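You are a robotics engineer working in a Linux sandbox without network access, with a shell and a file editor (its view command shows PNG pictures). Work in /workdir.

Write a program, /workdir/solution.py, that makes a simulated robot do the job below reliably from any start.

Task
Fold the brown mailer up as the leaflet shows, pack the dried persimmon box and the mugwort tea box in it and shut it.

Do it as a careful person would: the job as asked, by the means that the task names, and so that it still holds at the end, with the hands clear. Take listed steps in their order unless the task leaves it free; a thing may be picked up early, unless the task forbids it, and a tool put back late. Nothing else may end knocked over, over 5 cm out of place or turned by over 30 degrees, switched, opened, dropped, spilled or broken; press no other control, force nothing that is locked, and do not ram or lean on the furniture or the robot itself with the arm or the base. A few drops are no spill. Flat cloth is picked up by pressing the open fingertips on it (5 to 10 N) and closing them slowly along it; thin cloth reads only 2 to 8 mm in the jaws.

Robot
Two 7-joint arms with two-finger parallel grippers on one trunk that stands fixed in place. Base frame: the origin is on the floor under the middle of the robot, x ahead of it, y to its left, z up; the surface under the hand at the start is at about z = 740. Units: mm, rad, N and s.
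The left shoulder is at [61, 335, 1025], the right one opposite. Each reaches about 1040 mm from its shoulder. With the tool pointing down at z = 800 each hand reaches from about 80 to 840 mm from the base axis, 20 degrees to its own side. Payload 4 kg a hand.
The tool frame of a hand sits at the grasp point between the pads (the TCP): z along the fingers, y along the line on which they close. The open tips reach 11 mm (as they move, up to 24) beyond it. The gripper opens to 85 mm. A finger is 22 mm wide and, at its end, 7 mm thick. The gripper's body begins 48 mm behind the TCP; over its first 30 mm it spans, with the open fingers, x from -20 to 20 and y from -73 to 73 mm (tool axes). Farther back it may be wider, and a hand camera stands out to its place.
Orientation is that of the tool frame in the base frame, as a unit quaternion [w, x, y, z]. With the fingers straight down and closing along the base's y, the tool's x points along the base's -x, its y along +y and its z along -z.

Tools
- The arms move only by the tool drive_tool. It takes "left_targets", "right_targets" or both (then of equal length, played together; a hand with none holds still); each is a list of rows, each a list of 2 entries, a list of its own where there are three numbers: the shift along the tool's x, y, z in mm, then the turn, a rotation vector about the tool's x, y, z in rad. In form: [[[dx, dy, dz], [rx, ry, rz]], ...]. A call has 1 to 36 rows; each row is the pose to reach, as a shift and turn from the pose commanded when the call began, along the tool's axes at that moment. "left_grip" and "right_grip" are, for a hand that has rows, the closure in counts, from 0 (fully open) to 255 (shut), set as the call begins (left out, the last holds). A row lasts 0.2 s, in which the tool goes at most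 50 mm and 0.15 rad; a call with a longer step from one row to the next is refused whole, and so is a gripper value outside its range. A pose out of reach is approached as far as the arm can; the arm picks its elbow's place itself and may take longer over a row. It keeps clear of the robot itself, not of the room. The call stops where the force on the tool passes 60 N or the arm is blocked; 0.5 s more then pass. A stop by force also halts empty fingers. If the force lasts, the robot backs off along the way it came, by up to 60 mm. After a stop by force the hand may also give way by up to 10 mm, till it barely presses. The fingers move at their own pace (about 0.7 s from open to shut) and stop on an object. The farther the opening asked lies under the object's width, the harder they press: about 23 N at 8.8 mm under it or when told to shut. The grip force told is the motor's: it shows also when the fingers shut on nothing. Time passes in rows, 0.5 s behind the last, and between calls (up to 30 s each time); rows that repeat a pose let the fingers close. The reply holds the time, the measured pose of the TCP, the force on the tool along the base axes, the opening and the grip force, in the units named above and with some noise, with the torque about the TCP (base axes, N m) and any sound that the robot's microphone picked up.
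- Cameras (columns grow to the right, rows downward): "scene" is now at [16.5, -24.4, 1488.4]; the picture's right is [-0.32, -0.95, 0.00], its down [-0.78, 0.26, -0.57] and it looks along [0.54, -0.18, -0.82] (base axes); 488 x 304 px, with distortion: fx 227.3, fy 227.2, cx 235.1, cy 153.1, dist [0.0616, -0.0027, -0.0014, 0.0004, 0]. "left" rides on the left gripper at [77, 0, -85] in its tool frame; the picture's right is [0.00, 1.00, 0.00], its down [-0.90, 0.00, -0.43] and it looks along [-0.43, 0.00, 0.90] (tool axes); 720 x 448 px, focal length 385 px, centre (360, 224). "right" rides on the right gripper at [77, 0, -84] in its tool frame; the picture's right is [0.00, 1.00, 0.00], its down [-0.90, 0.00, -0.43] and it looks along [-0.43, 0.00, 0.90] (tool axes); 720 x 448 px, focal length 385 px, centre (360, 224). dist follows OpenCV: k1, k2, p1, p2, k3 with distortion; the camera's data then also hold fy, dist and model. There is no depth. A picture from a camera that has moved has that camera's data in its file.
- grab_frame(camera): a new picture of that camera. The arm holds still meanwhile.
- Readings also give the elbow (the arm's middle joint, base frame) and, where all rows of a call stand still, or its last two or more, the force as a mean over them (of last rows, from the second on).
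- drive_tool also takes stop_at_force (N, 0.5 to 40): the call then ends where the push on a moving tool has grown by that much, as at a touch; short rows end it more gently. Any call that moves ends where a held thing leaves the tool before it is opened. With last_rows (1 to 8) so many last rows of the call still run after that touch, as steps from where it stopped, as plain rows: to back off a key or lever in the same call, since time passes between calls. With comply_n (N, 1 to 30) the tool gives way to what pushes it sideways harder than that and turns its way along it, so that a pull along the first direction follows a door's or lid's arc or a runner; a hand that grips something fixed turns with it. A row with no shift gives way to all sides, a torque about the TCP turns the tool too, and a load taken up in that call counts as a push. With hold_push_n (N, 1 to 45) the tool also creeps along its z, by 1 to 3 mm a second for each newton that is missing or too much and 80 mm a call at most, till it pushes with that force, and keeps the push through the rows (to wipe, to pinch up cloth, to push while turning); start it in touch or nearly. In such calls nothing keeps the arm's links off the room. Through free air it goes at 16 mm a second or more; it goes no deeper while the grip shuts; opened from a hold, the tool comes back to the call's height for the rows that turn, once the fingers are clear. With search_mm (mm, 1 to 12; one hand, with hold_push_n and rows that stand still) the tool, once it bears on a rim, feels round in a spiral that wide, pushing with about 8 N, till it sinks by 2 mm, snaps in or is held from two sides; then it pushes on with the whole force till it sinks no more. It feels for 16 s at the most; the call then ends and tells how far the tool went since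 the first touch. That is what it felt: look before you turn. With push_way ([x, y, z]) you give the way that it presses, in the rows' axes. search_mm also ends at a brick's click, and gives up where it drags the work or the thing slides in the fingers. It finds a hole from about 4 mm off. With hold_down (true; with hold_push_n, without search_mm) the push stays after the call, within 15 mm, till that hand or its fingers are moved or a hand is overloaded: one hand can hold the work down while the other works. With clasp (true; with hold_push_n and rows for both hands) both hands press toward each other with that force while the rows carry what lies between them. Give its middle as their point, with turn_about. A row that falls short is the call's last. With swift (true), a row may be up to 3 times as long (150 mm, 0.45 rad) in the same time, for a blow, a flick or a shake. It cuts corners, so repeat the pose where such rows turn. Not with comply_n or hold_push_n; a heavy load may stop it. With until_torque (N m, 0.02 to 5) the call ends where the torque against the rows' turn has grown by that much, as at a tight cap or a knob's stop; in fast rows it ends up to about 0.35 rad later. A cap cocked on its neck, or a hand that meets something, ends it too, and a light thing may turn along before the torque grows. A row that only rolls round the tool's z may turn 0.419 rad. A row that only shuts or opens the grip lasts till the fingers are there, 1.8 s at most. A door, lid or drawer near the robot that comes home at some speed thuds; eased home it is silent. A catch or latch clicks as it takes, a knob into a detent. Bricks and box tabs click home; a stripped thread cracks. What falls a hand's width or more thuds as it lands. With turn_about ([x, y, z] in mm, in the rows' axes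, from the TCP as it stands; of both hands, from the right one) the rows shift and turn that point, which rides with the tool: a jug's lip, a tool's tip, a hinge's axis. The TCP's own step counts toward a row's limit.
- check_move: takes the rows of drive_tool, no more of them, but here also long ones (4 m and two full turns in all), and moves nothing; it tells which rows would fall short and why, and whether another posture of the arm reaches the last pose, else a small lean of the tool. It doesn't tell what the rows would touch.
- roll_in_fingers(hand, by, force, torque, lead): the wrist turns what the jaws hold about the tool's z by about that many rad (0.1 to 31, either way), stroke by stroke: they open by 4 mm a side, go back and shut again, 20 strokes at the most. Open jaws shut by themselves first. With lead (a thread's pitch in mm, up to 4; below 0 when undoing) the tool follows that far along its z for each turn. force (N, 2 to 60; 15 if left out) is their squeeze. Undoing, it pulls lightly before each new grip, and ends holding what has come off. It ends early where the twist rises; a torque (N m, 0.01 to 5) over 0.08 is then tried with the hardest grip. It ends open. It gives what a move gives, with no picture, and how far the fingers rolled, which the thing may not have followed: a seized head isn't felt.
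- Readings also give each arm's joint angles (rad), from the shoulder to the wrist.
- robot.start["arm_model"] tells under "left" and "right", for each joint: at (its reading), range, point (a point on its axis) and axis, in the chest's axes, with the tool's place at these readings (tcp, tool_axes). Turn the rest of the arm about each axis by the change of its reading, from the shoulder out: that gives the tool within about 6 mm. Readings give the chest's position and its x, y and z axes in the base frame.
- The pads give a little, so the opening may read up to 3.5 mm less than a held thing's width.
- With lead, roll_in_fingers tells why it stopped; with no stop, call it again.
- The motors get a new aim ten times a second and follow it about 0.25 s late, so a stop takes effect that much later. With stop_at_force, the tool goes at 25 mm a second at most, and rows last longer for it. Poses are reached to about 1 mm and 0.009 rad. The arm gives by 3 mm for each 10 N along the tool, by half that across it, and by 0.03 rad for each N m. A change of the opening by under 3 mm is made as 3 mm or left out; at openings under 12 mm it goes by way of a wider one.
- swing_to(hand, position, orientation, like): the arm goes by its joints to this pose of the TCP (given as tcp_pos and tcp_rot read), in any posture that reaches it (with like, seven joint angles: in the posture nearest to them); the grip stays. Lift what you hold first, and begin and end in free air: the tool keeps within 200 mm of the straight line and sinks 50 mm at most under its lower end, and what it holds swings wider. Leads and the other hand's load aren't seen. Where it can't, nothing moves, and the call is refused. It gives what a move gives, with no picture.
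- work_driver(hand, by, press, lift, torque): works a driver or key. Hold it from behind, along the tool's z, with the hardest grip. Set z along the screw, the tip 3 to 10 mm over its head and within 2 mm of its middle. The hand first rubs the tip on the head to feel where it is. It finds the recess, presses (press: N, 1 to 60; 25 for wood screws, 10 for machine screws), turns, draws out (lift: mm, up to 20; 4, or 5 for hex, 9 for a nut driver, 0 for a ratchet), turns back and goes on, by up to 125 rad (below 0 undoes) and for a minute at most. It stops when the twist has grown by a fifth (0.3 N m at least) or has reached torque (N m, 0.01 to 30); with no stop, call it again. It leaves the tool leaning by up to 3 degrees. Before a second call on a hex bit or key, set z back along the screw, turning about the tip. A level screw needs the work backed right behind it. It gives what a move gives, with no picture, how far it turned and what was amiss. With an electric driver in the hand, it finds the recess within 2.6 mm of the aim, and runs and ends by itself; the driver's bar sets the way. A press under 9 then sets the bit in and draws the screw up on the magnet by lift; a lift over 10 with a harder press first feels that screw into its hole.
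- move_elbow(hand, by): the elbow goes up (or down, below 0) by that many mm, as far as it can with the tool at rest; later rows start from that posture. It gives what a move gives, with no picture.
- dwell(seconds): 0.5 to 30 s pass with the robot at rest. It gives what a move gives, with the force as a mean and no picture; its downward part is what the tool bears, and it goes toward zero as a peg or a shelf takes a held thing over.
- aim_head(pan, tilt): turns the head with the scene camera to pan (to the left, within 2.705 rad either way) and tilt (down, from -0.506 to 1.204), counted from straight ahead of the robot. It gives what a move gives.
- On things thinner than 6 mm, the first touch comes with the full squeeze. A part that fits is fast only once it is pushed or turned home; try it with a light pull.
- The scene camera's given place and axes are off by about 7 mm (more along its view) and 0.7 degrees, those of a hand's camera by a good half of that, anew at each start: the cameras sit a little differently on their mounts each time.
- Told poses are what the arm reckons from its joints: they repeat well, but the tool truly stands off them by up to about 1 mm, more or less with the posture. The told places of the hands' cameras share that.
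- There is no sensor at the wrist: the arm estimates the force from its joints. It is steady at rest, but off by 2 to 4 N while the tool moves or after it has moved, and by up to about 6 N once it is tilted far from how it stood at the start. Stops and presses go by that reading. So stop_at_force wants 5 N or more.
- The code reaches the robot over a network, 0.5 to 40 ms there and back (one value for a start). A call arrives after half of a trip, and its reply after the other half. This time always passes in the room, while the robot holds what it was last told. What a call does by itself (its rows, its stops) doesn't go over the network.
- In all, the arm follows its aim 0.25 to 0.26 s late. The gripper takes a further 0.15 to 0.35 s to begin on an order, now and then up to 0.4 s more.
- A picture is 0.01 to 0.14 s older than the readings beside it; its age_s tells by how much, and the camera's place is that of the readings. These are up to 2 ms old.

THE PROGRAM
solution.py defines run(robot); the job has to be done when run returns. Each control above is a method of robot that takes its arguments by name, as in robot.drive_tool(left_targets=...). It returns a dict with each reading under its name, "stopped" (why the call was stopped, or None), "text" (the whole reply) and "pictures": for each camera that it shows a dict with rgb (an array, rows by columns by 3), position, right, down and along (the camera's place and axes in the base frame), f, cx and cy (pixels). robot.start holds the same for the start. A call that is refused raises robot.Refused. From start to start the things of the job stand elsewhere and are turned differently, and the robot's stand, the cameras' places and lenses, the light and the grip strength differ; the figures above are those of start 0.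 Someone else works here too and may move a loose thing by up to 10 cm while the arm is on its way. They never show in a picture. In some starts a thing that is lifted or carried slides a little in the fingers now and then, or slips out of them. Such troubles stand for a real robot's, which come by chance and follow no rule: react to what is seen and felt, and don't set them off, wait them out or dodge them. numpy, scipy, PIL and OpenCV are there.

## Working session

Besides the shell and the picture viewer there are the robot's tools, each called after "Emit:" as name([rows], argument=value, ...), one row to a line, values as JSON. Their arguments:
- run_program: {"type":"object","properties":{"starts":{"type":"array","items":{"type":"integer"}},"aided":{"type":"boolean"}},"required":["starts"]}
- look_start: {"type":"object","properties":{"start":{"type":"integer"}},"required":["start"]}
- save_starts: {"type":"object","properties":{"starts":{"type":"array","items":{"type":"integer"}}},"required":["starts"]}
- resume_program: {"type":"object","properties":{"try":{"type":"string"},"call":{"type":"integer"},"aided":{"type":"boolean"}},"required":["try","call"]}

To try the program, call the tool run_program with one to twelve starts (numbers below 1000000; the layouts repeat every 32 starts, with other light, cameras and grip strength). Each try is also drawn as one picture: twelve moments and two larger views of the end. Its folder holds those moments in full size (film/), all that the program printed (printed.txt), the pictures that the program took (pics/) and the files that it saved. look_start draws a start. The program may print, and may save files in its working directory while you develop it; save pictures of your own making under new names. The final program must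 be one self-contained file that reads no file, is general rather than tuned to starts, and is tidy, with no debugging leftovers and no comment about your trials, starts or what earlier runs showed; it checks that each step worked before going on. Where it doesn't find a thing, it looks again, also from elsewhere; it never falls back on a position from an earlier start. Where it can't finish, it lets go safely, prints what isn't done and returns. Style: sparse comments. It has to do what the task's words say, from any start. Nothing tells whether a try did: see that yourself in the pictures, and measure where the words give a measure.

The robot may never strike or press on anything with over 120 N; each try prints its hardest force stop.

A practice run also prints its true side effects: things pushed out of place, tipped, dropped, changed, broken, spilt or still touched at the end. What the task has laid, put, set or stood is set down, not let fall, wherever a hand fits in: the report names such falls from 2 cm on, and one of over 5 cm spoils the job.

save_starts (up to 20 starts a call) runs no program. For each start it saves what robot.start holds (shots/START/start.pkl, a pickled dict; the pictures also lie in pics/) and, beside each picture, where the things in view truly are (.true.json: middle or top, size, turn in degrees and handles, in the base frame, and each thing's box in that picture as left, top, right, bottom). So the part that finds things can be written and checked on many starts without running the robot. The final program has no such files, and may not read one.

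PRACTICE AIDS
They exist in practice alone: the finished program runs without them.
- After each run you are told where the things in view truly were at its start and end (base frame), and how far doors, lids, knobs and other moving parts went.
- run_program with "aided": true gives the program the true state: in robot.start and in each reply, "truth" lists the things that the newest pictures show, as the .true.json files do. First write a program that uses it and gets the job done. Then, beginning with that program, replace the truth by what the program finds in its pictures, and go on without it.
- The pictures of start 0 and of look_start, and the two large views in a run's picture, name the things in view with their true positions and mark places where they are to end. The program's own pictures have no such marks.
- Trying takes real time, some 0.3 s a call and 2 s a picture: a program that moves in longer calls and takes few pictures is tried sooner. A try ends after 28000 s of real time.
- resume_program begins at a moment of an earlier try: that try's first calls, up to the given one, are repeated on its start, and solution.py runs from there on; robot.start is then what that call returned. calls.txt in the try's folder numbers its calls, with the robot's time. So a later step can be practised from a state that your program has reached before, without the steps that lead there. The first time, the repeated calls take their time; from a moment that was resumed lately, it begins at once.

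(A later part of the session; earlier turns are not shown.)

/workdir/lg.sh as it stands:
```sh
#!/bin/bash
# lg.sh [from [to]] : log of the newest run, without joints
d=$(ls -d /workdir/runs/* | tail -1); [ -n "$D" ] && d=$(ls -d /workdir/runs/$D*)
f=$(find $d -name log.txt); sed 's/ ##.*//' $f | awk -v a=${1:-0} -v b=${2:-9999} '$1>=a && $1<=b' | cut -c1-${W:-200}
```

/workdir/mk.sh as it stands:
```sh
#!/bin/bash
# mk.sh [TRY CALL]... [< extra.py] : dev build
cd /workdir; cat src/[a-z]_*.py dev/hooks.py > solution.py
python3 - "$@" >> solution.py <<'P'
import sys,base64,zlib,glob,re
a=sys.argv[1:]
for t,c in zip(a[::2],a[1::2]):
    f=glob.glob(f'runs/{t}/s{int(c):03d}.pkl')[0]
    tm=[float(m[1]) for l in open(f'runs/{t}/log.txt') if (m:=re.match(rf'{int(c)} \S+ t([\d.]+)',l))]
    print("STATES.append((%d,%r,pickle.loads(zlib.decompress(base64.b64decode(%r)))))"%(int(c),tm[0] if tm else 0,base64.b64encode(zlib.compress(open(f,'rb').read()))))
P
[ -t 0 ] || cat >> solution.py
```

```bash
cd /workdir && cat src/c_sight.py
```

```text
# ---------------------------------------------------------------- sight

TRUST = 0.2
CAMERA_SPREAD = (1, 1, 1, 2.5, 2.5, 8, 0.3, 0.3, 0.3)


def mailer(state):
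    """The corners of each panel in the base frame."""
    frame = frame_of(state)
    return [frame.point(SLABS[name] @ R.T + t) for name, (R, t) in placements(state).items()]


def block(corners):
    """The shape of a rigid thing that lies on a level."""
    return lambda state: [frame_of(state).point(corners)]


def frame_of(state):
    return Frame(state['x'], state['y'], state['yaw'])


def sample(image, uv):
    shape, uv = uv.shape[:-1], uv.reshape(-1, uv.shape[-2], 2).astype(np.float32)
    return cv2.remap(image, uv, None, cv2.INTER_LINEAR, borderValue=np.nan).reshape(shape)


class View:
    """A picture. Its signals are 1 on the stuff that they are named after, 0 on the table and NaN where too dark."""

    def __init__(self, camera, picture):
        self.camera, self.position = camera, vec(*picture['position'])
        self.axes = np.array([picture[name] for name in ('right', 'down', 'along')], float)
        self.focal, self.centre = vec(picture['f'], picture.get('fy', picture['f'])), vec(picture['cx'], picture['cy']) - 0.5
        rgb = np.float32(picture['rgb'])
        if 'dist' in picture:
            lens = np.column_stack([np.eye(3, 2) * self.focal, [*self.centre, 1]])
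            rgb = cv2.undistort(rgb, lens, vec(*picture['dist']))
        self.size = rgb.shape[:2]
        red, green, blue = np.log(cv2.GaussianBlur(rgb, (0, 0), 0.7) + 6).transpose(2, 0, 1)
        x, y, _ = self.ground({}).transpose(2, 0, 1)
        near = (abs(x - 680) < 250) & (abs(y) < 550) & (green > np.log(60))
        if near.sum() < 500:
            raise Failed('a camera does not see the table')
        table = near & (abs(red - blue - np.percentile((red - blue)[near], 12)) < 0.1)
        red, green, blue = (colour - np.median(colour[table]) for colour in (red, green, blue))
        warm = red - blue - np.median((red - blue)[table])
        rosy = red - green - np.median((red - green)[table])
        dark = (green < -1.4) & (warm < 0.35)
        signals = dict(card=warm / 0.42, orange=(rosy + 0.2 * red - 0.22) / 0.3, green=np.minimum(-rosy, warm - rosy - 0.1) / 0.2)
        self.signal = {name: np.float32(np.where(dark, np.nan, np.clip(value, 0, 1))) for name, value in signals.items()}

    def mounted(self, state):
        """The camera's place and axes, corrected by what the state knows of its mount."""
        offset = vec(*(state.get((self.camera, i), 0.0) for i in range(9)))
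        return self.position + offset[:3] + offset[3:6] @ self.axes, turn(*offset[6:]) @ self.axes

    def project(self, points, state):
        position, axes = self.mounted(state)
        p = (points - position) @ axes.T
        return p[..., :2] / np.maximum(p[..., 2:], 10) * self.focal + self.centre

    def ground(self, state, z=0.0):
        """Where each pixel's ray meets the level plane z mm above the table."""
        position, axes = self.mounted(state)
        uv = np.dstack(np.meshgrid(np.arange(self.size[1]), np.arange(self.size[0])))
        rays = ((uv - self.centre) / self.focal) @ axes[:2] + axes[2]
        return position + rays * (TABLE_Z + z - position[2]) / np.minimum(rays[..., 2:], -1e-3)

    def cover(self, slabs, state):
        mask = np.zeros(self.size, np.float32)
        for slab in slabs:
            cv2.fillConvexPoly(mask, cv2.convexHull(np.int32(self.project(slab, state) * 8)), 1, shift=3)
        return mask

    def outline(self, slabs, state):
        """Points on the silhouette, as weights of the slabs' corners, with their outward normals in the picture."""
        corners = np.vstack(slabs)
        uv, unit_weights = self.project(corners, state), np.eye(len(corners))
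        depth = (corners - self.position) @ self.axes[2]
        weights, normals, first = [], [], 0
        for slab in slabs:
            hull = first + cv2.convexHull(np.float32(uv[first:first + len(slab)]), returnPoints=False)[:, 0]
            first += len(slab)
            for a, b in zip(hull, np.roll(hull, -1)):
                length = np.linalg.norm(corners[b] - corners[a])
                if length > 8 and min(depth[a], depth[b]) > 30:
                    t = np.linspace(4, length - 4, int(length / 5))[:, None] / length
                    weights += list((1 - t) * unit_weights[a] + t * unit_weights[b])
                    normals += [unit((uv[b] - uv[a])[::-1] * (1, -1))] * len(t)
        weights, normals = np.array(weights), np.array(normals)
        beyond = self.project(weights @ corners, state)[:, None] + normals[:, None] * vec(2, 4)[:, None]
        free = sample(self.cover(slabs, state), beyond).max(1) < 0.5
        return weights[free], normals[free]

    def edges(self, signal, uv, normals, reach):
        """For each point, how far along its normal the signal's nearest falling edge lies; NaN if there is none."""
        steps = np.arange(-reach, reach + 1.0)
        values = sample(self.signal[signal], uv[:, None] + normals[:, None] * steps[:, None]) - 0.5
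        inside, outside = values[:, :-1], values[:, 1:]
        falls = (inside >= 0) & (outside < 0)
        places = np.where(falls, steps[:-1] + inside / np.where(falls, inside - outside, 1), np.inf)
        nearest = places[np.arange(len(uv)), abs(places).argmin(1)]
        return np.where(np.isfinite(nearest), nearest, np.nan)


def fit(views, shape, signal, start, spread, reaches=(16, 12, 8, 5, 4, 3, 3)):
    """Moves the entries named in spread till the silhouette lies on the pictures' edges.

    Returns the new state and the mm of silhouette that were confirmed."""
    state, names = {**dict.fromkeys(spread, 0.0), **start}, list(spread)
    sigma, offset = vec(*spread.values()), np.zeros(len(spread))
    for reach in reaches:
        slabs = shape(state)
        nudged = [{**state, name: state[name] + 0.01} for name in names]
        nudged = [(s, np.vstack(shape(s))) for s in nudged]
        slopes, gaps = [np.zeros((0, len(names)))], [np.zeros(0)]
        for view in views:
            weights, normals = view.outline(slabs, state)
            if len(weights):
                uv = view.project(weights @ np.vstack(slabs), state)
                gaps.append(view.edges(signal, uv, normals, reach))
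                slopes.append(np.column_stack([((view.project(weights @ c, s) - uv) * normals).sum(1) / 0.01 for s, c in nudged]))
        gaps, slopes = np.concatenate(gaps), np.vstack(slopes) * sigma
        gaps, slopes, step = gaps[np.isfinite(gaps)], slopes[np.isfinite(gaps)], np.zeros(len(names))
        for _ in range(6):
            trust = slopes.T * TRUST / (1 + ((gaps - slopes @ step) / (0.25 * reach)) ** 2)
            step = np.linalg.solve(trust @ slopes + np.eye(len(names)), trust @ gaps - offset)
        offset += step
        state.update({name: state[name] + change for name, change in zip(names, step * sigma)})
    return state, 5 * np.sum(abs(gaps - slopes @ step) < 0.43 * reach)


def search(view, shape, signal, state, span, turns):
    """Tries the shape at every place within span mm and turns degrees of the state and returns the best."""
    slabs, frame = shape(state), frame_of(state)
    weights, normals = view.outline(slabs, state)
    skip = len(weights) // 120 + 1
    points = frame.local(weights[::skip] @ np.vstack(slabs))
    outward = 9 * normals[::skip] @ view.axes[:2] @ frame.R
    outward[:, 2] *= points[:, 2] > 10
    shifts = np.array([(x, y, 0) for x in np.arange(-span[0], span[0] + 1, 7) for y in np.arange(-span[1], span[1] + 1, 7)])
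    best = (-1.0, state)
    for yaw in state['yaw'] + np.arange(-turns, turns + 1, 3):
        turned = Frame(state['x'], state['y'], yaw)
        inside, outside = (sample(view.signal[signal], view.project(turned.point(points + way * outward) + shifts[:, None], state))
                           for way in (-1, 1))
        scores = np.nan_to_num(inside - outside).mean(1)
        x, y, _ = turned.origin + shifts[scores.argmax()]
        if scores.max() > best[0]:
            best = scores.max(), dict(state, x=x, y=y, yaw=yaw)
    return best[1], best[0]


class Eyes:
    """Keeps what is known of the mailer, the table's edge and the hand cameras' mounts."""

    def __init__(self, robot):
        self.robot = robot
        self.mounts, self.folds, self.angles = {}, {}, {}
        self.box, self.edge, self.latest = Frame(580, 0, 0), None, None

    def view(self, camera):
        self.latest = View(camera, self.robot.grab_frame(camera=camera)['pictures'][camera])
        return self.latest

    def state(self, frame, folds=None):
        x, y, _ = frame.origin
        return dict(self.mounts, x=x, y=y, yaw=frame.yaw) | {name: angle for name, (angle, _) in (folds or {}).items()}

    def scan(self):
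        """Finds the mailer roughly with the head's camera."""
        for pan in (None, 0.0, 0.4, -0.4):
            if pan is not None:
                self.robot.aim_head(pan=pan, tilt=0.95)
            with suppress(Failed):
                state, score = search(self.view('scene'), mailer, 'card', self.state(self.box, self.folds), (140, 280), 60)
                if score > 0.28:
                    self.box = frame_of(state)
                    return
        raise Failed('the mailer is nowhere to be seen')

    def calibrate(self, views):
        """Fits the flat blank to pictures of both hands, which also tells how their cameras sit and where the table ends."""
        start, _ = search(views[-1], mailer, 'card', self.state(self.box), (112, 112), 24)
        start = {name: start[name] for name in ('x', 'y', 'yaw')}
        spread = {(camera, i): sigma for camera in HAND.values() for i, sigma in enumerate(CAMERA_SPREAD)}
        state, _ = fit(views, mailer, 'card', start, dict(spread, x=20, y=20, yaw=5), (24, 16, 12, 8, 5, 4, 3, 3))
        if sum(fit([view], mailer, 'card', state, {'x': 0.1}, (3,))[1] > 250 for view in views) < len(views) - 1:
            raise Failed('the pictures of the blank disagree')
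        self.mounts, self.box = {name: state[name] for name in spread}, frame_of(state)
        rim = block(slab(oblong(-300, RIM_WIDTH, -500, 500), 0))
        guesses = [search(view, rim, 'card', self.state(Frame(440, 0, 0)), (105, 0), 12) for view in views]
        state, seen = fit(views, rim, 'card', max(guesses, key=lambda guess: guess[1])[0], dict(x=20, yaw=5))
        if seen < 300:
            raise Failed("the table's edge is not to be seen")
        self.edge = frame_of(state)

    def locate(self, view, folds):
        start = self.state(self.box, folds)
        spread = dict(x=4, y=4, yaw=1.5) | {name: sigma for name, (_, sigma) in folds.items()}
        state, seen = fit([view], mailer, 'card', start, spread)
        elsewhere, score = search(view, mailer, 'card', start, (112, 112), 24)
        if score > search(view, mailer, 'card', state, (0, 0), 0)[1] + 0.15:
            state, seen = fit([view], mailer, 'card', elsewhere, spread)
        return state, seen

    def evidence(self, view):
        """For each pixel, from 1 where it shows card to -1 where it shows the table; 0 off the table, which is brown too."""
        on_table = self.edge.local(view.ground(self.mounts))[..., 0] > RIM_WIDTH + 3
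        return np.nan_to_num(2 * view.signal['card'] - 1) * on_table

    def support(self, view, state):
        return np.sum(view.cover(mailer(state), state) * self.evidence(view))

    def gauge(self, view, name, angles):
        """The angle of a fold that explains the picture best."""
        state = self.state(self.box, self.folds)
        return max(angles, key=lambda angle: self.support(view, state | {name: angle}))

    def shortfall(self, view, state, expected, shares):
        """The fold, if any, that the picture shows to have gone only a share of its expected way."""
        evidence = self.evidence(view)
        shown, worst = view.cover(mailer(state), state), (120, {})
        for name, (angle, _) in expected.items():
            old = self.folds.get(name, (0, 0))[0]
            for share in shares if abs(angle - old) > 25 else ():
                short = old + share * (angle - old)
                change = (view.cover(mailer(state | {name: short}), state) - shown) * (evidence != 0)
                support = np.sum(change * evidence)
                if support > max(worst[0], 0.3 * np.sum(abs(change))):
                    worst = support, {name: (short, 10)}
        return worst[1]

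    def track(self, view, expected, shares):
        """Updates the mailer's place. Tells whether the expected folds are there, or None if it is not in the picture."""
        state, seen = self.locate(view, self.folds | expected)
        if expected:
            short, unchanged = self.shortfall(view, state, expected, shares), self.locate(view, self.folds)
            if short or seen < 200 or self.support(view, unchanged[0]) > self.support(view, state) + 1000:
                partly = self.locate(view, self.folds | expected | short)
                state, seen = max(unchanged, partly, key=lambda located: self.support(view, located[0]))
                expected = None
        if seen < 200:
            return None
        self.box, self.angles = frame_of(state), state
        self.folds.update(expected or {})
        return expected is not None

    def spot(self, view, item, level=0.0):
        """Where a small box lies at that level, if it is seen, and whether enough of it shows to trust this."""
        ground = view.ground(self.mounts, level + item.height)
        x, y, _ = self.edge.local(ground).transpose(2, 0, 1)
        mask = np.uint8((view.signal[item.colour] > 0.5) & (abs(x - 260) < 245) & (abs(y) < 680))
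        count, labels = cv2.connectedComponents(cv2.dilate(mask, np.ones((7, 7))))
        rects = [cv2.minAreaRect(np.float32(ground[(labels == i) & (mask > 0)][:, :2])) for i in range(1, count)]
        rects = [(a * b, centre, angle + 90 * (a > b)) for centre, (a, b), angle in rects
                 if min(a, b) > 15 and item.width / 2 < max(a, b) < 1.5 * item.length]
        if not rects:
            return None, False
        _, centre, yaw = max(rects)
        outline = oblong(-item.width / 2, item.width / 2, -item.length / 2, item.length / 2)
        state, seen = fit([view], block(slab(outline, item.height) + (0, 0, level)), item.colour,
                          self.state(Frame(*centre, yaw)), dict(x=15, y=15, yaw=15), (30, 16, 10, 7, 7))
        return frame_of(state), seen > item.length + item.width
```

```bash
cd /workdir && sed -n 1,330p src/m_job.py
```

```text
# ---------------------------------------------------------------- the job

Hold = namedtuple('Hold', 'side take opening way_out')
SHARES = (0, 0.25, 0.5)


def apart(a, b):
    """How far two places lie apart, in mm and in degrees."""
    return vec(np.linalg.norm(a.origin - b.origin), abs((a.yaw - b.yaw + 90) % 180 - 90))


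def walls(back, front, spread):
    return {'back': (back, spread), 'front': (front, spread)}


def side_wall(side, outer, top, inner, spread):
    return {('outer', side): (outer, spread), ('top', side): (top, spread), ('inner', side): (inner, spread)}


class Job:
    def __init__(self, robot):
        self.arms, self.eyes = Arms(robot), Eyes(robot)
        self.goal = self.held = self.bearing = None
        self.places = {}

    @property
    def box(self):
        return self.eyes.box

    def steps(self):
        """What is to be done, what does it, and what tells that it is done."""
        def shows(side, folds, shares=SHARES):
            return partial(self.look, side, folds, shares)

        wings = {('wing', side): (2, 3) for side in HAND}
        yield 'find the things', self.survey, lambda: self.goal is not None
        yield "bring the blank to the table's edge", self.square_up, self.squared
        yield 'raise the back wall', self.raise_back, shows(RIGHT, {'back': (76, 6), 'lid': (-7, 3)} | wings)
        yield 'raise the front wall', self.raise_front, shows(RIGHT, {'front': (77, 6)})
        for side in (RIGHT, LEFT):
            ears = {('front ear', side): (89, 4), ('back ear', side): (89, 4)}
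            yield f'fold the {HAND[side]} ears in', partial(self.fold_ears, side), shows(side, walls(63, 65, 5) | ears)
        for side in (LEFT, RIGHT):
            wall = f'the {HAND[side]} wall'
            yield f'raise {wall}', partial(self.raise_side, side), shows(side, side_wall(side, 39, 3, 19, 5))
            yield f'crease {wall}', partial(self.crease_side, side), shows(side, side_wall(side, 52, 52, 20, 6))
            yield f'lock {wall}', partial(self.roll_side, side), partial(self.locked, side)
        for item in (PERSIMMONS, TEA):
            yield f'pack the {item.name}', partial(self.pack, item), partial(self.packed, item)
        yield 'fold the tuck flap', self.fold_tuck, shows(RIGHT, {'back': (91, 2), 'tuck': (80, 5)})
        for side in (RIGHT, LEFT):
            yield f'fold the {HAND[side]} wing', partial(self.fold_wing, side), shows(side, {('wing', side): (96, 4)})
        yield 'shut the lid', self.shut_lid, shows(LEFT, {'lid': (89, 3), 'tuck': (91, 1)}, (0, 0.25, 0.5, 0.7, 0.85))
        yield 'press the lid home', self.press_lid, self.lid_flush

    def attempt(self, action, done, tries=4):
        for n in range(tries):
            try:
                if n:
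                    self.clear()
                    if done():
                        return
                action()
                if done():
                    return
                trouble = Failed('the pictures do not show it done')
            except Failed as failure:
                trouble = failure
        raise trouble

    def clear(self):
        """Sets down what is carried, lets go of everything and takes both hands out of the way."""
        arms, holder = self.arms, self.held and self.held.side
        for side in sorted(HAND, key=lambda side: side == holder):
            with suppress(Failed):
                if side == holder:
                    self.release()
                elif arms.read(side, 'grip_force') > 10 and arms.grips(side, 1, 70):
                    if arms.grips(side, 15, 70):
                        arms.go(side, arms.shifted(side, (0, 0, -90)), step=5, touch=6)
                    arms.grip(side, arms.read(side, 'opening') + 10)
            with suppress(Failed):
                arms.go(side, arms.backed(side, 40), step=15)
            self.withdraw(side)

    def withdraw(self, side):
        p, R = self.arms.goal[side]
        x, y, z = self.box.local(p)
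        with suppress(Failed):
            self.arms.go(side, *((self.box.point((x, out, max(z, 150))), R) for out in (y, side * max(side * y, 280))))
        self.arms.swing(side, self.park(side))

    # ------------------------------------------------------------ looking

    def stand(self):
        """A place near the mailer around which both hands move freely."""
        return Frame(*np.clip(self.box.origin[:2], (520, -190), (610, 80)), 0)

    def park(self, side, y=330):
        return self.stand().tip((60, side * y, 230), attitude(side, 270))

    def vantage(self, side, frame=None):
        return (frame or self.box).tip((-30, side * 205, 195), attitude(side, 180, 25, 15))

    def beside(self, side, y=140):
        """A pose on the way to and from a forward lean that keeps the wrist from passing through straight."""
        return self.box.tip((-65, side * y, 140), attitude(side, 15, -5, 5))

    def stand_by(self, side):
        if self.arms.wrist_flipped(side):
            self.withdraw(side)
        self.arms.go(side, self.vantage(side), opening=0)

    def look(self, side, expected=None, shares=()):
        """Sees where the mailer stands now and tells whether it has the expected folds."""
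        for _ in range(4):
            before = self.box
            self.stand_by(side)
            there = self.eyes.track(self.eyes.view(HAND[side]), expected or {}, shares)
            if there is None:
                self.eyes.scan()
            elif apart(before, self.box)[0] < 25:
                return there
        raise Failed('the mailer cannot be made out')

    def find(self, item, side):
        """Searches the table for a small box, on that side first."""
        for side in (side, -side):
            if self.held and self.held.side == side:
                self.release()
            for y in (330, 450, 220):
                self.arms.go(side, self.park(side, y), opening=0)
                place, sure = self.eyes.spot(self.eyes.view(HAND[side]), item)
                if sure:
                    return place
            self.arms.go(side, self.park(side))
        raise Failed(f'the {item.name} is nowhere to be seen')

    def survey(self):
        arms, eyes = self.arms, self.eyes
        eyes.scan()
        for side in (RIGHT, LEFT):
            arms.swing(side, self.park(side))
        arms.move({side: [arms.goal[side]] for side in HAND}, opening=dict.fromkeys(HAND, 0))
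        views, stand = [eyes.view(camera) for camera in HAND.values()], self.stand()
        for side in HAND:
            overhead = stand.tip((-40, -side * 110, 260), attitude(-side, 45, 20))
            arms.move({side: [self.vantage(side, stand)], -side: [overhead]})
            views += [eyes.view(HAND[side]), eyes.view(HAND[-side])]
        eyes.calibrate(views)
        for side, camera in HAND.items():
            arms.correct(side, vec(*(eyes.mounts[camera, i] for i in range(3))))
        arms.go(LEFT, self.vantage(LEFT, stand))
        for item, side in ((PERSIMMONS, LEFT), (TEA, RIGHT)):
            sightings = (eyes.spot(view, item) for view in views)
            self.places[item] = next((place for place, sure in sightings if sure), None) or self.find(item, side)
        y = 0.0
        for place in self.places.values():
            other = eyes.edge.local(place.origin)[1]
            y = min(y, other - 245) if self.side_of(place) == LEFT else max(y, other + 300)
        self.goal = Frame(*eyes.edge.point((85, y, 0))[:2], eyes.edge.yaw)

    def side_of(self, place):
        return LEFT if place.origin[1] > self.box.origin[1] else RIGHT

    # ------------------------------------------------------------ holding

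    def press(self, side, x, y, R, give=15.0):
        """Holds the card down with shut fingertips; the arm's give makes the force."""
        self.arms.go(side, self.box.low_tip((x, y, 10), R))
        self.arms.go(side, self.box.low_tip((x, y, CARD - give), R), step=7)

    def lift_off(self, side, up=35.0):
        self.arms.go(side, self.arms.shifted(side, (0, 0, up)), step=12)

    def hold(self, side, take):
        """Has one hand keep the mailer in place, and the other look at it afresh."""
        if not self.held or self.held[:2] != (side, take):
            self.release()
            self.held = Hold(side, take, *take(side))
            self.look(-side)

    def release(self):
        if self.bearing:
            self.eyes.folds.update(walls(63, 65, 5), lid=(-7, 3))
        if self.held:
            side, _, opening, (first, *rest) = self.held
            self.held = self.bearing = None
            self.arms.go(side, first, opening=opening, step=6, rest=2)
            self.arms.go(side, *rest)
            self.stand_by(side)

    def hold_floor(self, side):
        box = self.box
        if side == LEFT:
            x, R = 15, attitude(side, 10, 25)
            way = [box.tip((-30, 190, 170), attitude(side, 40, 25)), box.tip((0, 75, 100), R)]
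        else:
            x, R = -3, attitude(side, 270, 15)
            way = [box.low_tip((-8, -150, 150), R), box.low_tip((x, -70, 85), R)]
        way.append(box.low_tip((x, side * 55, 30), R))
        self.arms.go(side, *way, opening=0)
        self.press(side, x, side * 55, R)
        return 0, way[::-1]

    def hold_ears(self, side):
        """Stands the front and back walls up by drawing two ears together and pressing them on the floor."""
        arms = self.arms

        def at(z, opening):
            return self.box.tip((0, side * 97, z), attitude(side, 270), opening)

        way = [self.box.tip((-20, side * 190, 170), attitude(side, 270, 15)), at(110, 60)]
        arms.go(side, *way)
        arms.go(side, at(78, 66), opening=66, rest=3)
        arms.go(side, at(61, 66), step=5)
        arms.go(side, at(55, 46), opening=46, step=3, rest=1)
        arms.go(side, at(40, 28), opening=28, step=3, rest=1)
        if arms.lag(side)[2] < 3.5:
            raise Failed('the fingers missed the ears')
        self.bearing = {True: arms.goal[side], False: arms.shifted(side, (0, 0, arms.lag(side)[2] + 1.5))}
        self.eyes.folds.update(walls(92, 92, 2), lid=(-10, 3))
        return 60, [at(66, 60), *way[::-1]]

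    def bear(self, side, firmly):
        """A firm hold on the ears leans the walls into the side wall's way; a light one lets the box slide."""
        if self.bearing:
            self.arms.go(side, self.bearing[firmly], step=3, rest=1)

    def hold_wall_top(self, side):
        high, near, down = (self.box.tip((0, side * 91, z), attitude(side)) for z in (115, 74, 50))
        self.arms.go(side, high, opening=0)
        self.arms.go(side, near)
        self.arms.go(side, down, step=4, rest=3)
        if self.arms.lag(side)[2] < 8:
            raise Failed('the fingers missed the top of the wall')
        return 0, [near, high]

    def hold_wall(self, side):
        """Grips a side wall, with the hand leaning out of the way."""
        self.withdraw(side)
        arms, R = self.arms, attitude(side, lean=42)
        way = [self.beside(side), self.box.tip((-39, side * 94.8, 92), R, 9)]
        arms.go(side, *way, opening=32)
        way.append(self.box.tip((-26, side * 94.8, 52), R, 9))
        arms.go(side, way[-1], step=12)
        arms.grip(side, 0)
        if not arms.grips(side, 5, 14):
            raise Failed('the fingers missed the wall')
        return 32, way[::-1]

    # ------------------------------------------------------------ folding

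    def squared(self, slack=1.0):
        x, y, _ = self.goal.local(self.box.origin)
        return max(abs(x) / 5, abs(y) / 12, abs(self.box.yaw - self.goal.yaw) / 2.5) < slack

    def square_up(self):
        """Drags the blank with both hands till its front wall hangs over the table's edge."""
        arms, goal = self.arms, self.goal

        def tips(box, z):
            return {s: [box.tip((35, s * 165, z), attitude(s, roll))] for s, roll in ((LEFT, 50), (RIGHT, 180))}

        for _ in range(5):
            box = self.box
            if self.squared():
                return
            arms.move({s: tips(box, 50)[s] + tips(box, 9)[s] for s in HAND}, opening=dict.fromkeys(HAND, 0))
            arms.move(tips(box, -3), step=6)
            far = max(np.linalg.norm(tips(box, 0)[s][0][0] - tips(goal, 0)[s][0][0]) for s in HAND)
            stops = [Frame(*(box.origin + t * (goal.origin - box.origin))[:2], box.yaw + 1.15 * t * (goal.yaw - box.yaw))
                     for t in np.linspace(0, 1 + 3 / far, int(far // 25) + 2)[1:]]
            arms.move({s: [tips(f, -3)[s][0] for f in stops] for s in HAND}, step=13)
            arms.move(tips(stops[-1], 20), step=12)
            self.eyes.box = goal
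            self.look(RIGHT)

    def peel(self, side, R, x, crease, radius, angle):
        """Lifts a flat flap by friction: the finger's back pushes on its free edge and follows it round."""
        def at(a, r, z=0.0):
            return self.box.low_tip((x, side * (crease + r * cos(a) + 7.5), z + r * sin(a)), R)

        self.arms.go(side, at(0, radius + 9, 50), at(0, radius + 9, 8), opening=0)
        self.arms.go(side, at(0, radius + 8, -1.5), at(0, radius - 7, -1.0), step=4)
        self.arms.go(side, *(at(a, radius - 7, 0.5) for a in np.linspace(0, angle, int(angle / 5) + 1)[1:]))
        self.arms.go(side, at(angle, radius + 8, 2), step=8)

    def raise_back(self):
        """Peels up a wing of the lid and, gripping it, folds the back wall far enough over to keep its bend."""
        self.square_up()
        arms, box = self.arms, self.box
        holding = attitude(LEFT, 20, lean=22)
        arms.go(LEFT, box.low_tip((192, 45, 50), holding), opening=0)
        self.press(LEFT, 192, 45, holding)
        self.peel(RIGHT, attitude(RIGHT, 180, lean=10), 188, WING_Y, 54.5, 75)
        self.lift_off(LEFT)

        def wing(back, lid, fold, twist=0.0, depth=0.0):
            angles = {'back': back, 'lid': lid, ('wing', RIGHT): fold}
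            R = turn(y=twist) @ attitude(RIGHT, 180, tilt=90)
            return box.tip(*carried(('wing', RIGHT), angles, (190, -123 + depth, MID), R), CARD)

        def through(*knots):
            return [wing(*(vec(*a) + t * (vec(*b) - a))) for a, b in zip(knots, knots[1:]) for t in np.arange(1, 7) / 6]

        holding = attitude(LEFT, 0, lean=44)
        arms.move({LEFT: [box.low_tip((-35, 10, 40), holding)],
                   RIGHT: [box.tip((190, -165, 75), attitude(RIGHT, 180, tilt=30)), wing(0, 0, 33, depth=-35)]},
                  opening={RIGHT: 24})
        self.press(LEFT, -35, 10, holding, 12)
        arms.go(RIGHT, wing(0, 0, 33), step=12)
        self.pinch(RIGHT, arms.goal[RIGHT])
        most = (138, -12, -12, 14)
        arms.go(RIGHT, *through((0, 0, 33, 0), (30, 0, 15, 0), (65, -3, 0, 4), (100, -8, -8, 10), most), carrying=True)
        arms.wait(7)
        arms.go(RIGHT, *through(most, (108, -6, -6, 6), (78, 0, 4, 0)))
        arms.grip(RIGHT, 30)
        arms.go(RIGHT, arms.backed(RIGHT, 70), step=20)
        self.lift_off(LEFT)
        arms.go(LEFT, self.beside(LEFT))
        self.stand_by(LEFT)

    def pinch(self, side, pose):
        self.arms.go(side, pose, opening=0, step=4, rest=2)
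        if not self.arms.grips(side, 1.2, 6):
            raise Failed('the fingers missed the card')

    def raise_front(self):
```

```bash
cd /workdir && sed -n 331,620p src/m_job.py; cat dev/hooks.py; cat lq.sh
```

```text
        """Reaches under the overhanging wall from beyond the table's edge and pushes it over."""
        if not self.squared(2):
            self.square_up()
        self.hold(LEFT, self.hold_floor)
        arms, box, R = self.arms, self.box, attitude(RIGHT, lean=40)

        def nose(x, z):
            return box.pose(vec(x, -30, z), R, (-11, 0, tip_reach(0)))

        def under(a):
            overlap = 32 - a / 4
            return nose(-FLOOR_X - 62.5 * cos(a) + overlap * cos(50), 62.5 * sin(a) - overlap * sin(50))

        def behind(a, r=43.0):
            return nose(-FLOOR_X - r * cos(a) - MID * sin(a), MID + r * sin(a) - MID * cos(a))

        aside = box.tip((-90, -140, 140), attitude(RIGHT, 30, 5, 10))
        arms.go(RIGHT, aside, nose(-128, 45), nose(-128, 10))
        arms.go(RIGHT, nose(-128, -33), nose(-101, -33), step=20)
        arms.go(RIGHT, *(under(a) for a in range(0, 50, 7)), *(behind(a) for a in range(58, 143, 7)))
        arms.wait(7)
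        arms.go(RIGHT, *(behind(a) for a in (120, 100, 80)), nose(-105, 60), step=15)
        arms.go(RIGHT, nose(-105, 95), aside)

    def fold_ears(self, side):
        self.hold(-side, self.hold_floor)
        arms, box, R = self.arms, self.box, attitude(side, 180, tilt=55)
        arms.raise_elbow(side)
        arms.go(side, box.tip((-87, side * 190, 90), R))
        for end in (-1, 1):
            def at(inward, out):
                return box.tip((end * (65 - inward), side * (EAR_Y + out + 4.3), 32), R)

            def sweep(a):
                r, corner = (44, -11) if a <= 90 else (np.interp(a, (90, 150), (22, 43)), 11)
                return at(r * sin(a) - MID * cos(a) + corner, r * cos(a) + MID * sin(a))

            arms.go(side, at(-22, 75))
            arms.go(side, at(-22, 42), step=20)
            arms.go(side, *(sweep(a) for a in (*range(0, 161, 10), 167)))
            arms.wait(4)
            arms.go(side, at(34, -15), at(34, 75), step=20)

    def raise_side(self, side):
        """Peels up the side flap's end, slips the fingertips under it and sweeps the outer wall up."""
        self.hold(-side, self.hold_floor if side == LEFT else self.hold_wall_top)
        self.peel(side, attitude(side, 180), 0, 166, 63.3, 60)
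        self.look(side, {('top', side): (2, 2), ('inner', side): (16, 10)})
        arms, box = self.arms, self.box

        def tip(y, z, tilt):
            return box.tip((0, side * y, z), attitude(side, 180, tilt))

        def sweep(a):
            r = np.interp(a, (0, 20, 50), (128, 120, 114))
            return tip(FLOOR_Y + r * cos(a), r * sin(a), np.interp(a, (12, 45), (28, 55)))

        arms.go(side, tip(245, 60, 20))
        arms.go(side, tip(243, 40, 20), tip(240, 7, 28), tip(227, 7, 28), step=15)
        arms.go(side, *(sweep(a) for a in np.arange(8, 105, 4)))
        arms.go(side, *(sweep(a) for a in (85, 70, 55, 40)), tip(235, 70, 55))

    def crease_side(self, side):
        """Breaks the first of the two creases at the wall's top: a push close to it, then a flat press on it."""
        self.hold(-side, self.hold_ears if side == LEFT else self.hold_wall_top)
        arms, box = self.arms, self.box

        def corner(outer, top, inner, tilt, sink=0.0):
            angles = {('outer', side): outer, ('top', side): top, ('inner', side): inner}
            p, _ = carried(('inner', side), angles, (0, side * (INNER_Y + 16), 0))
            return box.pose(p - vec(0, 0, sink), attitude(side, 90, tilt), (11, 0, tip_reach(0)))

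        arms.go(side, box.tip((0, side * 235, 65), attitude(side, 90, 55)), corner(22, 5, 20, 62))
        arms.go(side, *(corner(a, 5, 20, np.interp(a, (45, 90), (62, 45))) for a in range(26, 91, 4)))
        arms.go(side, corner(93, 15, 28, 30), corner(93, 35, 32, 12), corner(93, 60, 25, 2, 2), step=3)
        self.bear(-side, False)
        arms.go(side, corner(93, 85, 5, -3, 6), corner(93, 90, 0, -8, 13), step=3)
        arms.wait(4)
        arms.go(side, corner(90, 60, 20, 0), corner(80, 40, 20, 20), corner(60, 40, 20, 35), corner(35, 30, 20, 50),
                box.tip((0, side * 235, 110), attitude(side, 110, 40)), step=20)
        self.bear(-side, True)

    def roll_side(self, side):
        """One finger tucks the inner wall down; the jaws then squeeze it to the outer wall and push its tabs home."""
        self.hold(-side, self.hold_ears if side == LEFT else self.hold_wall_top)
        arms, box = self.arms, self.box

        def pad(y, z, opening, tilt=0.0, roll=0.0):
            return box.pose(vec(0, side * y, z), attitude(side, roll, tilt), (0, -side * opening / 2, tip_reach(opening)))

        arms.go(side, box.tip((0, side * 235, 140), attitude(side, 60, 10)), pad(180, 115, 50, 15, 20),
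                pad(160, 90, 50, 20, 15), opening=50)
        arms.go(side, pad(118, 86, 50, 35, 8), pad(98, 83, 50, 40, 4), pad(80, 80, 50, 38), step=8)
        self.bear(-side, False)
        arms.go(side, pad(65, 74, 50, 30), pad(56, 62, 50, 14), pad(52, 50, 50), step=8)
        for y, z in ((53, 38), (60, 24), (65, 13), (70, 9)):
            arms.go(side, pad(y, z, 101 - y), opening=101 - y, step=5, rest=1)
        self.release()
        arms.go(side, pad(90, 10, 9.5), opening=0, step=2.5, rest=3)
        if arms.wait_till(lambda: arms.grips(side, 5, 10.5)):
            arms.go(side, pad(90, -8, 9.5), step=3, rest=2)
            arms.wait_till(partial(self.tabs_home, side))
            arms.go(side, arms.shifted(side, (0, 0, arms.lag(side)[2])), step=4)
        if not self.tabs_home(side):
            arms.go(side, pad(30, 14, 85), opening=85, step=12)
            raise Failed('the tabs do not click home')
        arms.go(side, arms.goal[side], opening=30, rest=2)
        arms.go(side, box.tip((0, side * 95, 90), attitude(side)), step=25)
        self.held = Hold(side, self.hold_wall_top, *self.hold_wall_top(side))

    def tabs_home(self, side):
        """Each wall has two tabs, and the left wall comes first."""
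        return self.arms.clicks >= (2 if side == LEFT else 4)

    def locked(self, side):
        upright = self.look(-side, walls(89, 89, 2) | side_wall(side, 89.6, 93, 87, 1), SHARES)
        return upright and self.tabs_home(side)

    # ------------------------------------------------------------ packing

    def draw_near(self, side, item):
        """Slides a small box toward the robot with the fingertips on its top."""
        x, y, _ = self.places[item].origin
        there, here, R = Frame(x, y, 0), Frame(x - 90, y, 0), attitude(side, 270, lean=28)
        self.arms.go(side, Frame(min(x, 740), y, 0).low_tip((0, 0, 70), R), there.low_tip((0, 0, item.height + 15), R), opening=0)
        self.arms.go(side, there.low_tip((0, 0, item.height - 5), R), here.low_tip((0, 0, item.height - 5), R), step=7)
        self.lift_off(side)
        self.places[item] = here

    def approach(self, side, item):
        """Brings the open jaws over a small box and follows it till it lies still."""
        arms, near = self.arms, False
        for _ in range(10):
            was = self.places[item]
            if near:
                arms.go(side, was.tip((0, 0, 40), attitude(side, 270), item.width), opening=76)
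            else:
                x, y, _ = was.origin
                arms.go(side, Frame(min(x, 700), y, 0).tip((0, -side * 10, 170), attitude(side, 270)), opening=76)
            place, sure = self.eyes.spot(self.eyes.view(HAND[side]), item)
            if place is None and not near:
                place = self.find(item, side)
            if place:
                place = self.places[item] = Frame(*place.origin[:2], side * ((side * place.yaw + 145) % 180 - 145))
                if self.side_of(place) != side:
                    break
                if sure and np.linalg.norm(place.origin[:2] - SHOULDER * (1, side)) > REACH:
                    self.draw_near(side, item)
                    sure = False
                if near and sure and max(apart(was, place)) < 4:
                    return place
            near = sure
        raise Failed(f'the {item.name} cannot be got at')

    def pack(self, item):
        side = self.side_of(self.places[item])
        self.hold(-side, self.hold_wall)
        place = self.approach(side, item)
        arms, box, R, z = self.arms, self.box, attitude(side, 270), max(5.0, 12.5 - item.level)

        def at(x, y, height):
            return box.tip((x, side * y, z + height), R, item.width)

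        if arms.go(side, place.tip((0, 0, z), R, item.width), step=10, touch=10):
            raise Failed(f'the fingers came down on the {item.name}')
        arms.grip(side, 0)
        if not arms.grips(side, item.width - 5, item.width + 3):
            raise Failed(f'the fingers missed the {item.name}')
        arms.go(side, arms.shifted(side, (0, 0, 15)), step=10, carrying=True)
        x, y, _ = box.local(place.origin)
        arms.go(side, at(max(x - 30, 20), max(side * y - 30, 225), 15), at(20, 225, 15), at(-8, 195, 20), at(-8, 178, 76),
                at(-8, 10, 76), at(2, 10, 60), at(2, 10, item.level + 15), step=30, carrying=True)
        arms.go(side, at(2, 10, item.level - 1), step=5)
        arms.go(side, arms.goal[side], opening=item.width + 4, rest=2)
        arms.go(side, at(2, 10, 60), at(-10, 25, 95), step=20)
        arms.go(side, box.tip((-30, side * 150, 150), attitude(side, 270, 15)))

    def packed(self, item):
        """Tells whether a small box lies flat in the mailer, clear of its walls."""
        side = -self.held.side if self.held else RIGHT
        self.look(side)
        place, sure = self.eyes.spot(self.eyes.latest, item, item.level)
        return sure and all(abs(self.box.local(place.origin)[:2]) < (30, 40))

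    # ------------------------------------------------------------ shutting

    def fold_tuck(self):
        self.hold(LEFT, self.hold_wall)
        arms, box = self.arms, self.box

        def flap(fold, y=57.0, lid=0.0):
            angles = {'back': 90, 'lid': lid, 'tuck': fold}
            return box.tip(*carried('tuck', angles, (270, -y, MID), attitude(RIGHT, 0, 90)), CARD)

        arms.go(RIGHT, box.tip((0, -150, 190), attitude(RIGHT, 270, 40)), flap(5, 135, -5), opening=76)
        arms.go(RIGHT, flap(5, lid=-5), step=20)
        self.pinch(RIGHT, flap(0))
        arms.go(RIGHT, *(flap(a) for a in range(8, 137, 8)), carrying=True)
        arms.wait(6)
        arms.go(RIGHT, *(flap(a) for a in range(128, 79, -8)))
        arms.grip(RIGHT, 30)
        arms.go(RIGHT, flap(80, 165), step=25)

    def fold_wing(self, side):
        """Sweeps the wing round with one finger, then pinches it against the lid."""
        self.hold(-side, self.hold_wall)
        arms, box = self.arms, self.box

        def tips(x, y, opening):
            return box.tip((x, side * y, 133), attitude(side, 270, 82), opening)

        def sweep(a):
            r, corner = (46, 7) if a <= 90 else (39, 0)
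            return tips(FLOOR_X - r * sin(a) + MID * cos(a) + corner + 25, WING_Y + r * cos(a) + MID * sin(a), 50)

        arms.go(side, tips(-10, 185, 50), tips(118, 175, 50), opening=50)
        arms.go(side, tips(118, 133, 50), step=20)
        arms.go(side, *(sweep(a) for a in range(0, 141, 10)))
        arms.go(side, tips(FLOOR_X - 3, 50, 12), opening=12, rest=2)
        arms.wait(3)
        arms.go(side, tips(FLOOR_X - 8, 55, 50), opening=50, rest=2)
        arms.go(side, tips(FLOOR_X - 12, 90, 50), tips(FLOOR_X - 12, 135, 50), step=15)
        arms.go(side, box.tip((-10, side * 190, 150), attitude(side, 270, 60)))

    def on_lid(self, angle, above=0.0):
        p, _ = carried('lid', {'back': 90, 'lid': angle}, (LID_X + 85, -62, 0))
        return self.box.pose(p + vec(0, 0, above), attitude(RIGHT, 270, 25), (11, 0, tip_reach(0)))

    def shut_lid(self):
        """The left jaws sit astride the tuck flap's crease and steer it in; then the right hand takes the lid over."""
        self.hold(RIGHT, self.hold_wall)
        arms, box = self.arms, self.box

        def astride(lid, tuck, opening, lean=0.0):
            p, _ = carried('tuck', {'back': 90, 'lid': lid, 'tuck': tuck}, (TUCK_X + 34, 22, 0))
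            return box.pose(p, attitude(LEFT, 270, 0, lean), (0, -opening / 2, tip_reach(opening)))

        arms.go(LEFT, box.tip((40, 170, 235), attitude(LEFT, 270, 40)), box.tip((50, 22, 225), attitude(LEFT, 270), 60), opening=60)
        arms.go(LEFT, astride(0, 65, 60), step=15)
        arms.go(LEFT, *(astride(0, a, 60) for a in range(70, 125, 6)))
        arms.go(LEFT, astride(2, 124, 31), opening=31, step=8, rest=2)
        arms.go(LEFT, *(astride(a, 122, 31) for a in range(8, 25, 4)))
        self.held = None
        arms.grip(RIGHT, 32)
        arms.go(RIGHT, arms.backed(RIGHT, 45), self.beside(RIGHT, 200))
        self.stand_by(RIGHT)
        arms.go(RIGHT, box.tip((-15, -200, 150), attitude(RIGHT, 270, 25)))
        arms.go(LEFT, *(astride(a, 120, 36, (a - 24) * 0.55) for a in range(28, 69, 4)), opening=36)
        arms.go(RIGHT, self.on_lid(68, 25), self.on_lid(68, 8), self.on_lid(69), step=20)
        arms.go(LEFT, arms.backed(LEFT, 60), opening=48, step=12)
        arms.go(RIGHT, *(self.on_lid(a) for a in range(72, 91, 2)))
        self.bear_on_lid(5)

    def bear_on_lid(self, seconds):
        """The crease sets while it is held; a lid that is let go quickly jumps up."""
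        self.arms.go(RIGHT, self.on_lid(90, -10), step=4)
        self.arms.wait(seconds)
        self.arms.go(RIGHT, self.on_lid(90, 14), step=1.5)
        self.arms.go(RIGHT, self.on_lid(90, 45))
        self.arms.move({side: [self.vantage(side)] for side in HAND})

    def press_lid(self):
        self.arms.go(RIGHT, self.on_lid(90, 60), self.on_lid(90, 25), opening=0)
        self.bear_on_lid(30)

    def lid_flush(self):
        """Seen from low down at the side, a lid that stands ajar shows above the walls."""
        self.look(LEFT)
        self.arms.go(LEFT, self.box.tip((-45, 185, 80), attitude(LEFT, 90, 84)))
        angle = self.eyes.gauge(self.eyes.view(HAND[LEFT]), 'lid', range(75, 91))
        self.stand_by(LEFT)
        return angle > 86


def run(robot):
    job = Job(robot)
    steps = list(job.steps())
    for n, (_, action, done) in enumerate(steps):
        try:
            job.attempt(action, done)
        except Failed as failure:
            with suppress(Failed):
                job.clear()
            print(f'Gave up, since {failure}. Not done:', '; '.join(what for what, _, _ in steps[n:]))
            return
    print('The mailer is folded up, packed and shut.')

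# ---- dev hooks
import json
def things(o):
    t=o['truth']
    if isinstance(t,dict): t=t.get('things',t)
    return {x['name'].replace('brown mailer ',''):x for x in t}
def ang(o):
    if 'truth' not in o: return ''
    T=things(o); m=T.get('brown mailer')
    return ' '.join(f"{''.join(w[0] for w in n.split())}={t['now']:.{DEC}f}" for n,t in sorted(T.items()) if 'now' in t and abs(t['now'])>0.9)+(f" M{m['centre']} {m['yaw']+90} {m['tilt']}".replace('.0','') if m else '')
def true_frame(o):
    T=things(o); m=T['brown mailer']; A=[(0,0)]; B=[m['centre'][:2]]
    flat=lambda *n:all(k in T and abs(T[k]['now'])<3 for k in n)
    for n,p in(('front wall',(-59,0)),('back wall',(59,0)),('left outer wall',(0,98.3)),('right outer wall',(0,-98.3))):
        if n in T: A.append(p); B.append(T[n]['pivot'][:2])
    for n,s in(('left',1),('right',-1)):
        if flat(n+' outer wall',n+' wall top'):
            A.append((0,161.3*s)); B.append(T[n+' wall top']['pivot'][:2])
            if n+' inner wall' in T: A.append((0,168.2*s)); B.append(T[n+' inner wall']['pivot'][:2])
    A=np.array(A,float); B=np.array(B,float)
    if len(A)<3: return Frame(m['centre'][0],m['centre'][1],m['yaw']+90)
    a=(A-A.mean(0))@[1,1j]; c=(B-B.mean(0))@[1,1j]; z=(c*a.conj()).sum(); z/=abs(z)
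    t=B.mean(0)@[1,1j]-z*(A.mean(0)@[1,1j]); return Frame(t.real,t.imag,np.degrees(np.angle(z)))
class Logged:
    def __init__(s,r): s.r=r; s.start=r.start; s.Refused=r.Refused; s.job=None; s.f=open('log.txt','w'); s.n=BASE; s.last=r.start
    def say(s,t): s.f.write(f'{s.n} >> {t}\n'); s.f.flush()
    def __getattr__(s,name):
        fn=getattr(s.r,name)
        def call(**k):
            import sys
            try: o=fn(**k)
            except s.Refused as e: s.n+=1; s.say(f'REFUSED {name} {e}'); raise
            s.n+=1; s.last=o
            if name=='grab_frame':
                j=s.job; pickle.dump(dict(pic=o['pictures'][k['camera']],truth=o.get('truth'),camera=k['camera'],state=freeze(j)),open(f'v{s.n:03d}.pkl','wb'))
            fr=sys._getframe(1)
            while fr and (fr.f_code.co_name in('call','move','go','grip','wait','wait_till','stand_by','<lambda>','swing','view','<listcomp>')): fr=fr.f_back
            t=f"{s.n} {fr.f_code.co_name[:12]}:{fr.f_lineno} t{o.get('time')}"
            for sd,h in HAND.items():
                if h+'_tcp_pos' not in o or (name=='drive_tool' and h+'_targets' not in k) or name in('grab_frame','check_move') or k.get('hand',h)!=h: continue
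                w,x,y,z=o[h+'_tcp_rot']; R=Rotation.from_quat([x,y,z,w]).as_matrix(); p=np.array(o[h+'_tcp_pos'])+R[:,2]*tip_reach(max(0,min(85,o[h+'_opening'])))
                p=s.job.box.local(p+s.job.arms.error[sd])
                t+=f" {h[0].upper()}{p.round(1).tolist()} F{np.round(o[h+'_ft_force']).astype(int).tolist()} o{o[h+'_opening']:.0f}/{o[h+'_grip_force']:.0f}".replace(', ',' ')
            note=' / '.join(l for l in o.get('text','').split('\n') if l and not l.startswith(('time','left_','right_','chest','head')) and 'joints allow' not in l)
            s.f.write(t+' '+ang(o)+' '+note[:260]+' ## '+str(o.get('left_joint angles'))+str(o.get('right_joint angles'))+'\n'); s.f.flush()
            return o
        return call

import pickle,base64,zlib
BASE=0; STATE=None; DEC=0; STATES=[]
def freeze(j):
    f=lambda F:F and (*map(float,F.origin[:2]),float(F.yaw)); e=j.eyes
    return dict(goal=f(j.goal),places={i.name:f(p) for i,p in j.places.items()},held=j.held and (j.held[0],j.held[1].__name__,*j.held[2:]),bearing=j.bearing,
                box=f(e.box),edge=f(e.edge),mounts=dict(e.mounts),folds=dict(e.folds),error=dict(j.arms.error),aim=dict(j.arms.goal),clicks=j.arms.clicks)
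def thaw(j,d):
    f=lambda t:t and Frame(*t); e=j.eyes
    j.goal=f(d['goal']); j.places={i:f(d['places'][i.name]) for i in(PERSIMMONS,TEA) if i.name in d['places']}; h=d['held']; j.held=h and Hold(h[0],getattr(j,h[1]),*h[2:]); j.bearing=d['bearing']
    e.box=f(d['box']); e.edge=f(d['edge']); e.mounts=dict(d['mounts']); e.folds=dict(d['folds']); j.arms.error=d['error']; j.arms.goal=d['aim']; j.arms.clicks=d.get('clicks',0 if d.get('step',0)<9 else 2 if d['step']<12 else 4)
def brief(a): return ' '.join((k[:2] if isinstance(k,str) else 'LR'[k[1]<0]+''.join(w[0] for w in k[0].split()))+'=%.0f'%v for k,v in a.items() if k in PANELS)
def watched(robot):
    global BASE,STATE
    if STATES: BASE,_,STATE=min(STATES,key=lambda s:sum(np.linalg.norm(s[2]['aim'][d][0]-s[2]['error'][d]-robot.start[h+'_tcp_pos']) for d,h in HAND.items())+0.2*abs(s[1]-robot.start['time']))
    robot=Logged(robot); init,steps,track,spot,clear=Job.__init__,Job.steps,Eyes.track,Eyes.spot,Job.clear
    def new_init(j,r):
        init(j,r); robot.job=j
        if STATE: thaw(j,STATE)
    def new_steps(j):
        for i,(what,action,done) in enumerate(steps(j)):
            def act(i=i,what=what,action=action):
                robot.say(f'STEP {i} {what}'); pickle.dump(dict(freeze(j),step=i),open(f's{robot.n:03d}.pkl','wb'))
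                try: action()
                except Failed as e: robot.say(f'FAILED {e}'); print(robot.n,what,'FAILED',e); raise
            def check(what=what,done=done):
                try: r=done()
                except Failed as e: robot.say(f'CHECK FAILED {e}'); print(robot.n,what,'CHECK FAILED',e); raise
                if not r: robot.say('NOT DONE'); print(robot.n,what,'NOT DONE')
                return r
            if not STATE or i>=STATE['step']: yield what,act,check
    def new_track(e,view,expected,*a):
        r=track(e,view,expected,*a); t=''
        if robot.last.get('truth') and 'brown mailer' in things(robot.last):
            F=true_frame(robot.last); t=str(np.round([*F.local(e.box.origin)[:2],e.box.yaw-F.yaw],1).tolist())
        robot.say(f'track {r} err{t} '+brief({k:v for k,v in e.angles.items() if k in expected})); return r
    def new_spot(e,view,item,*a):
        p,sure=spot(e,view,item,*a); t=''
        if p and robot.last.get('truth') and item.name in things(robot.last):
            T=things(robot.last)[item.name]; t=f"true {T['centre']} {T['yaw']} tilt {T['tilt']}"
        robot.say(f"spot {item.name[:7]} {p and np.round([*p.origin[:2],p.yaw],1).tolist()} {sure} {t}"); return p,sure
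    gauge=Eyes.gauge
    def new_gauge(e,*a):
        r=gauge(e,*a); robot.say(f'gauge {r}'); return r
    Eyes.gauge=new_gauge
    Job.__init__,Job.steps,Eyes.track,Eyes.spot=new_init,new_steps,new_track,new_spot
    return robot
plain_run=run
def run(robot): plain_run(watched(robot))
#!/bin/bash
W=300 ./lg.sh "$@" | grep -v taken | sed -E "s/ (${X:-[lr]lw|tf})=[^ ]*//g; s/ l=-1 / /; s/ t[0-9.]+ / /; s/, 74[12]\]/]/; s/stopped in row/STOP/; s/; the comm.*//" | cut -c1-230
```

```bash
cd /workdir && ./mk.sh < /dev/null && python3 -c "import solution" && tail -3 solution.py && ls runs | tail -5
```

```text
    return robot
plain_run=run
def run(robot): plain_run(watched(robot))
059_start45
060_start34
061_start45
062_start45
063_start45
```

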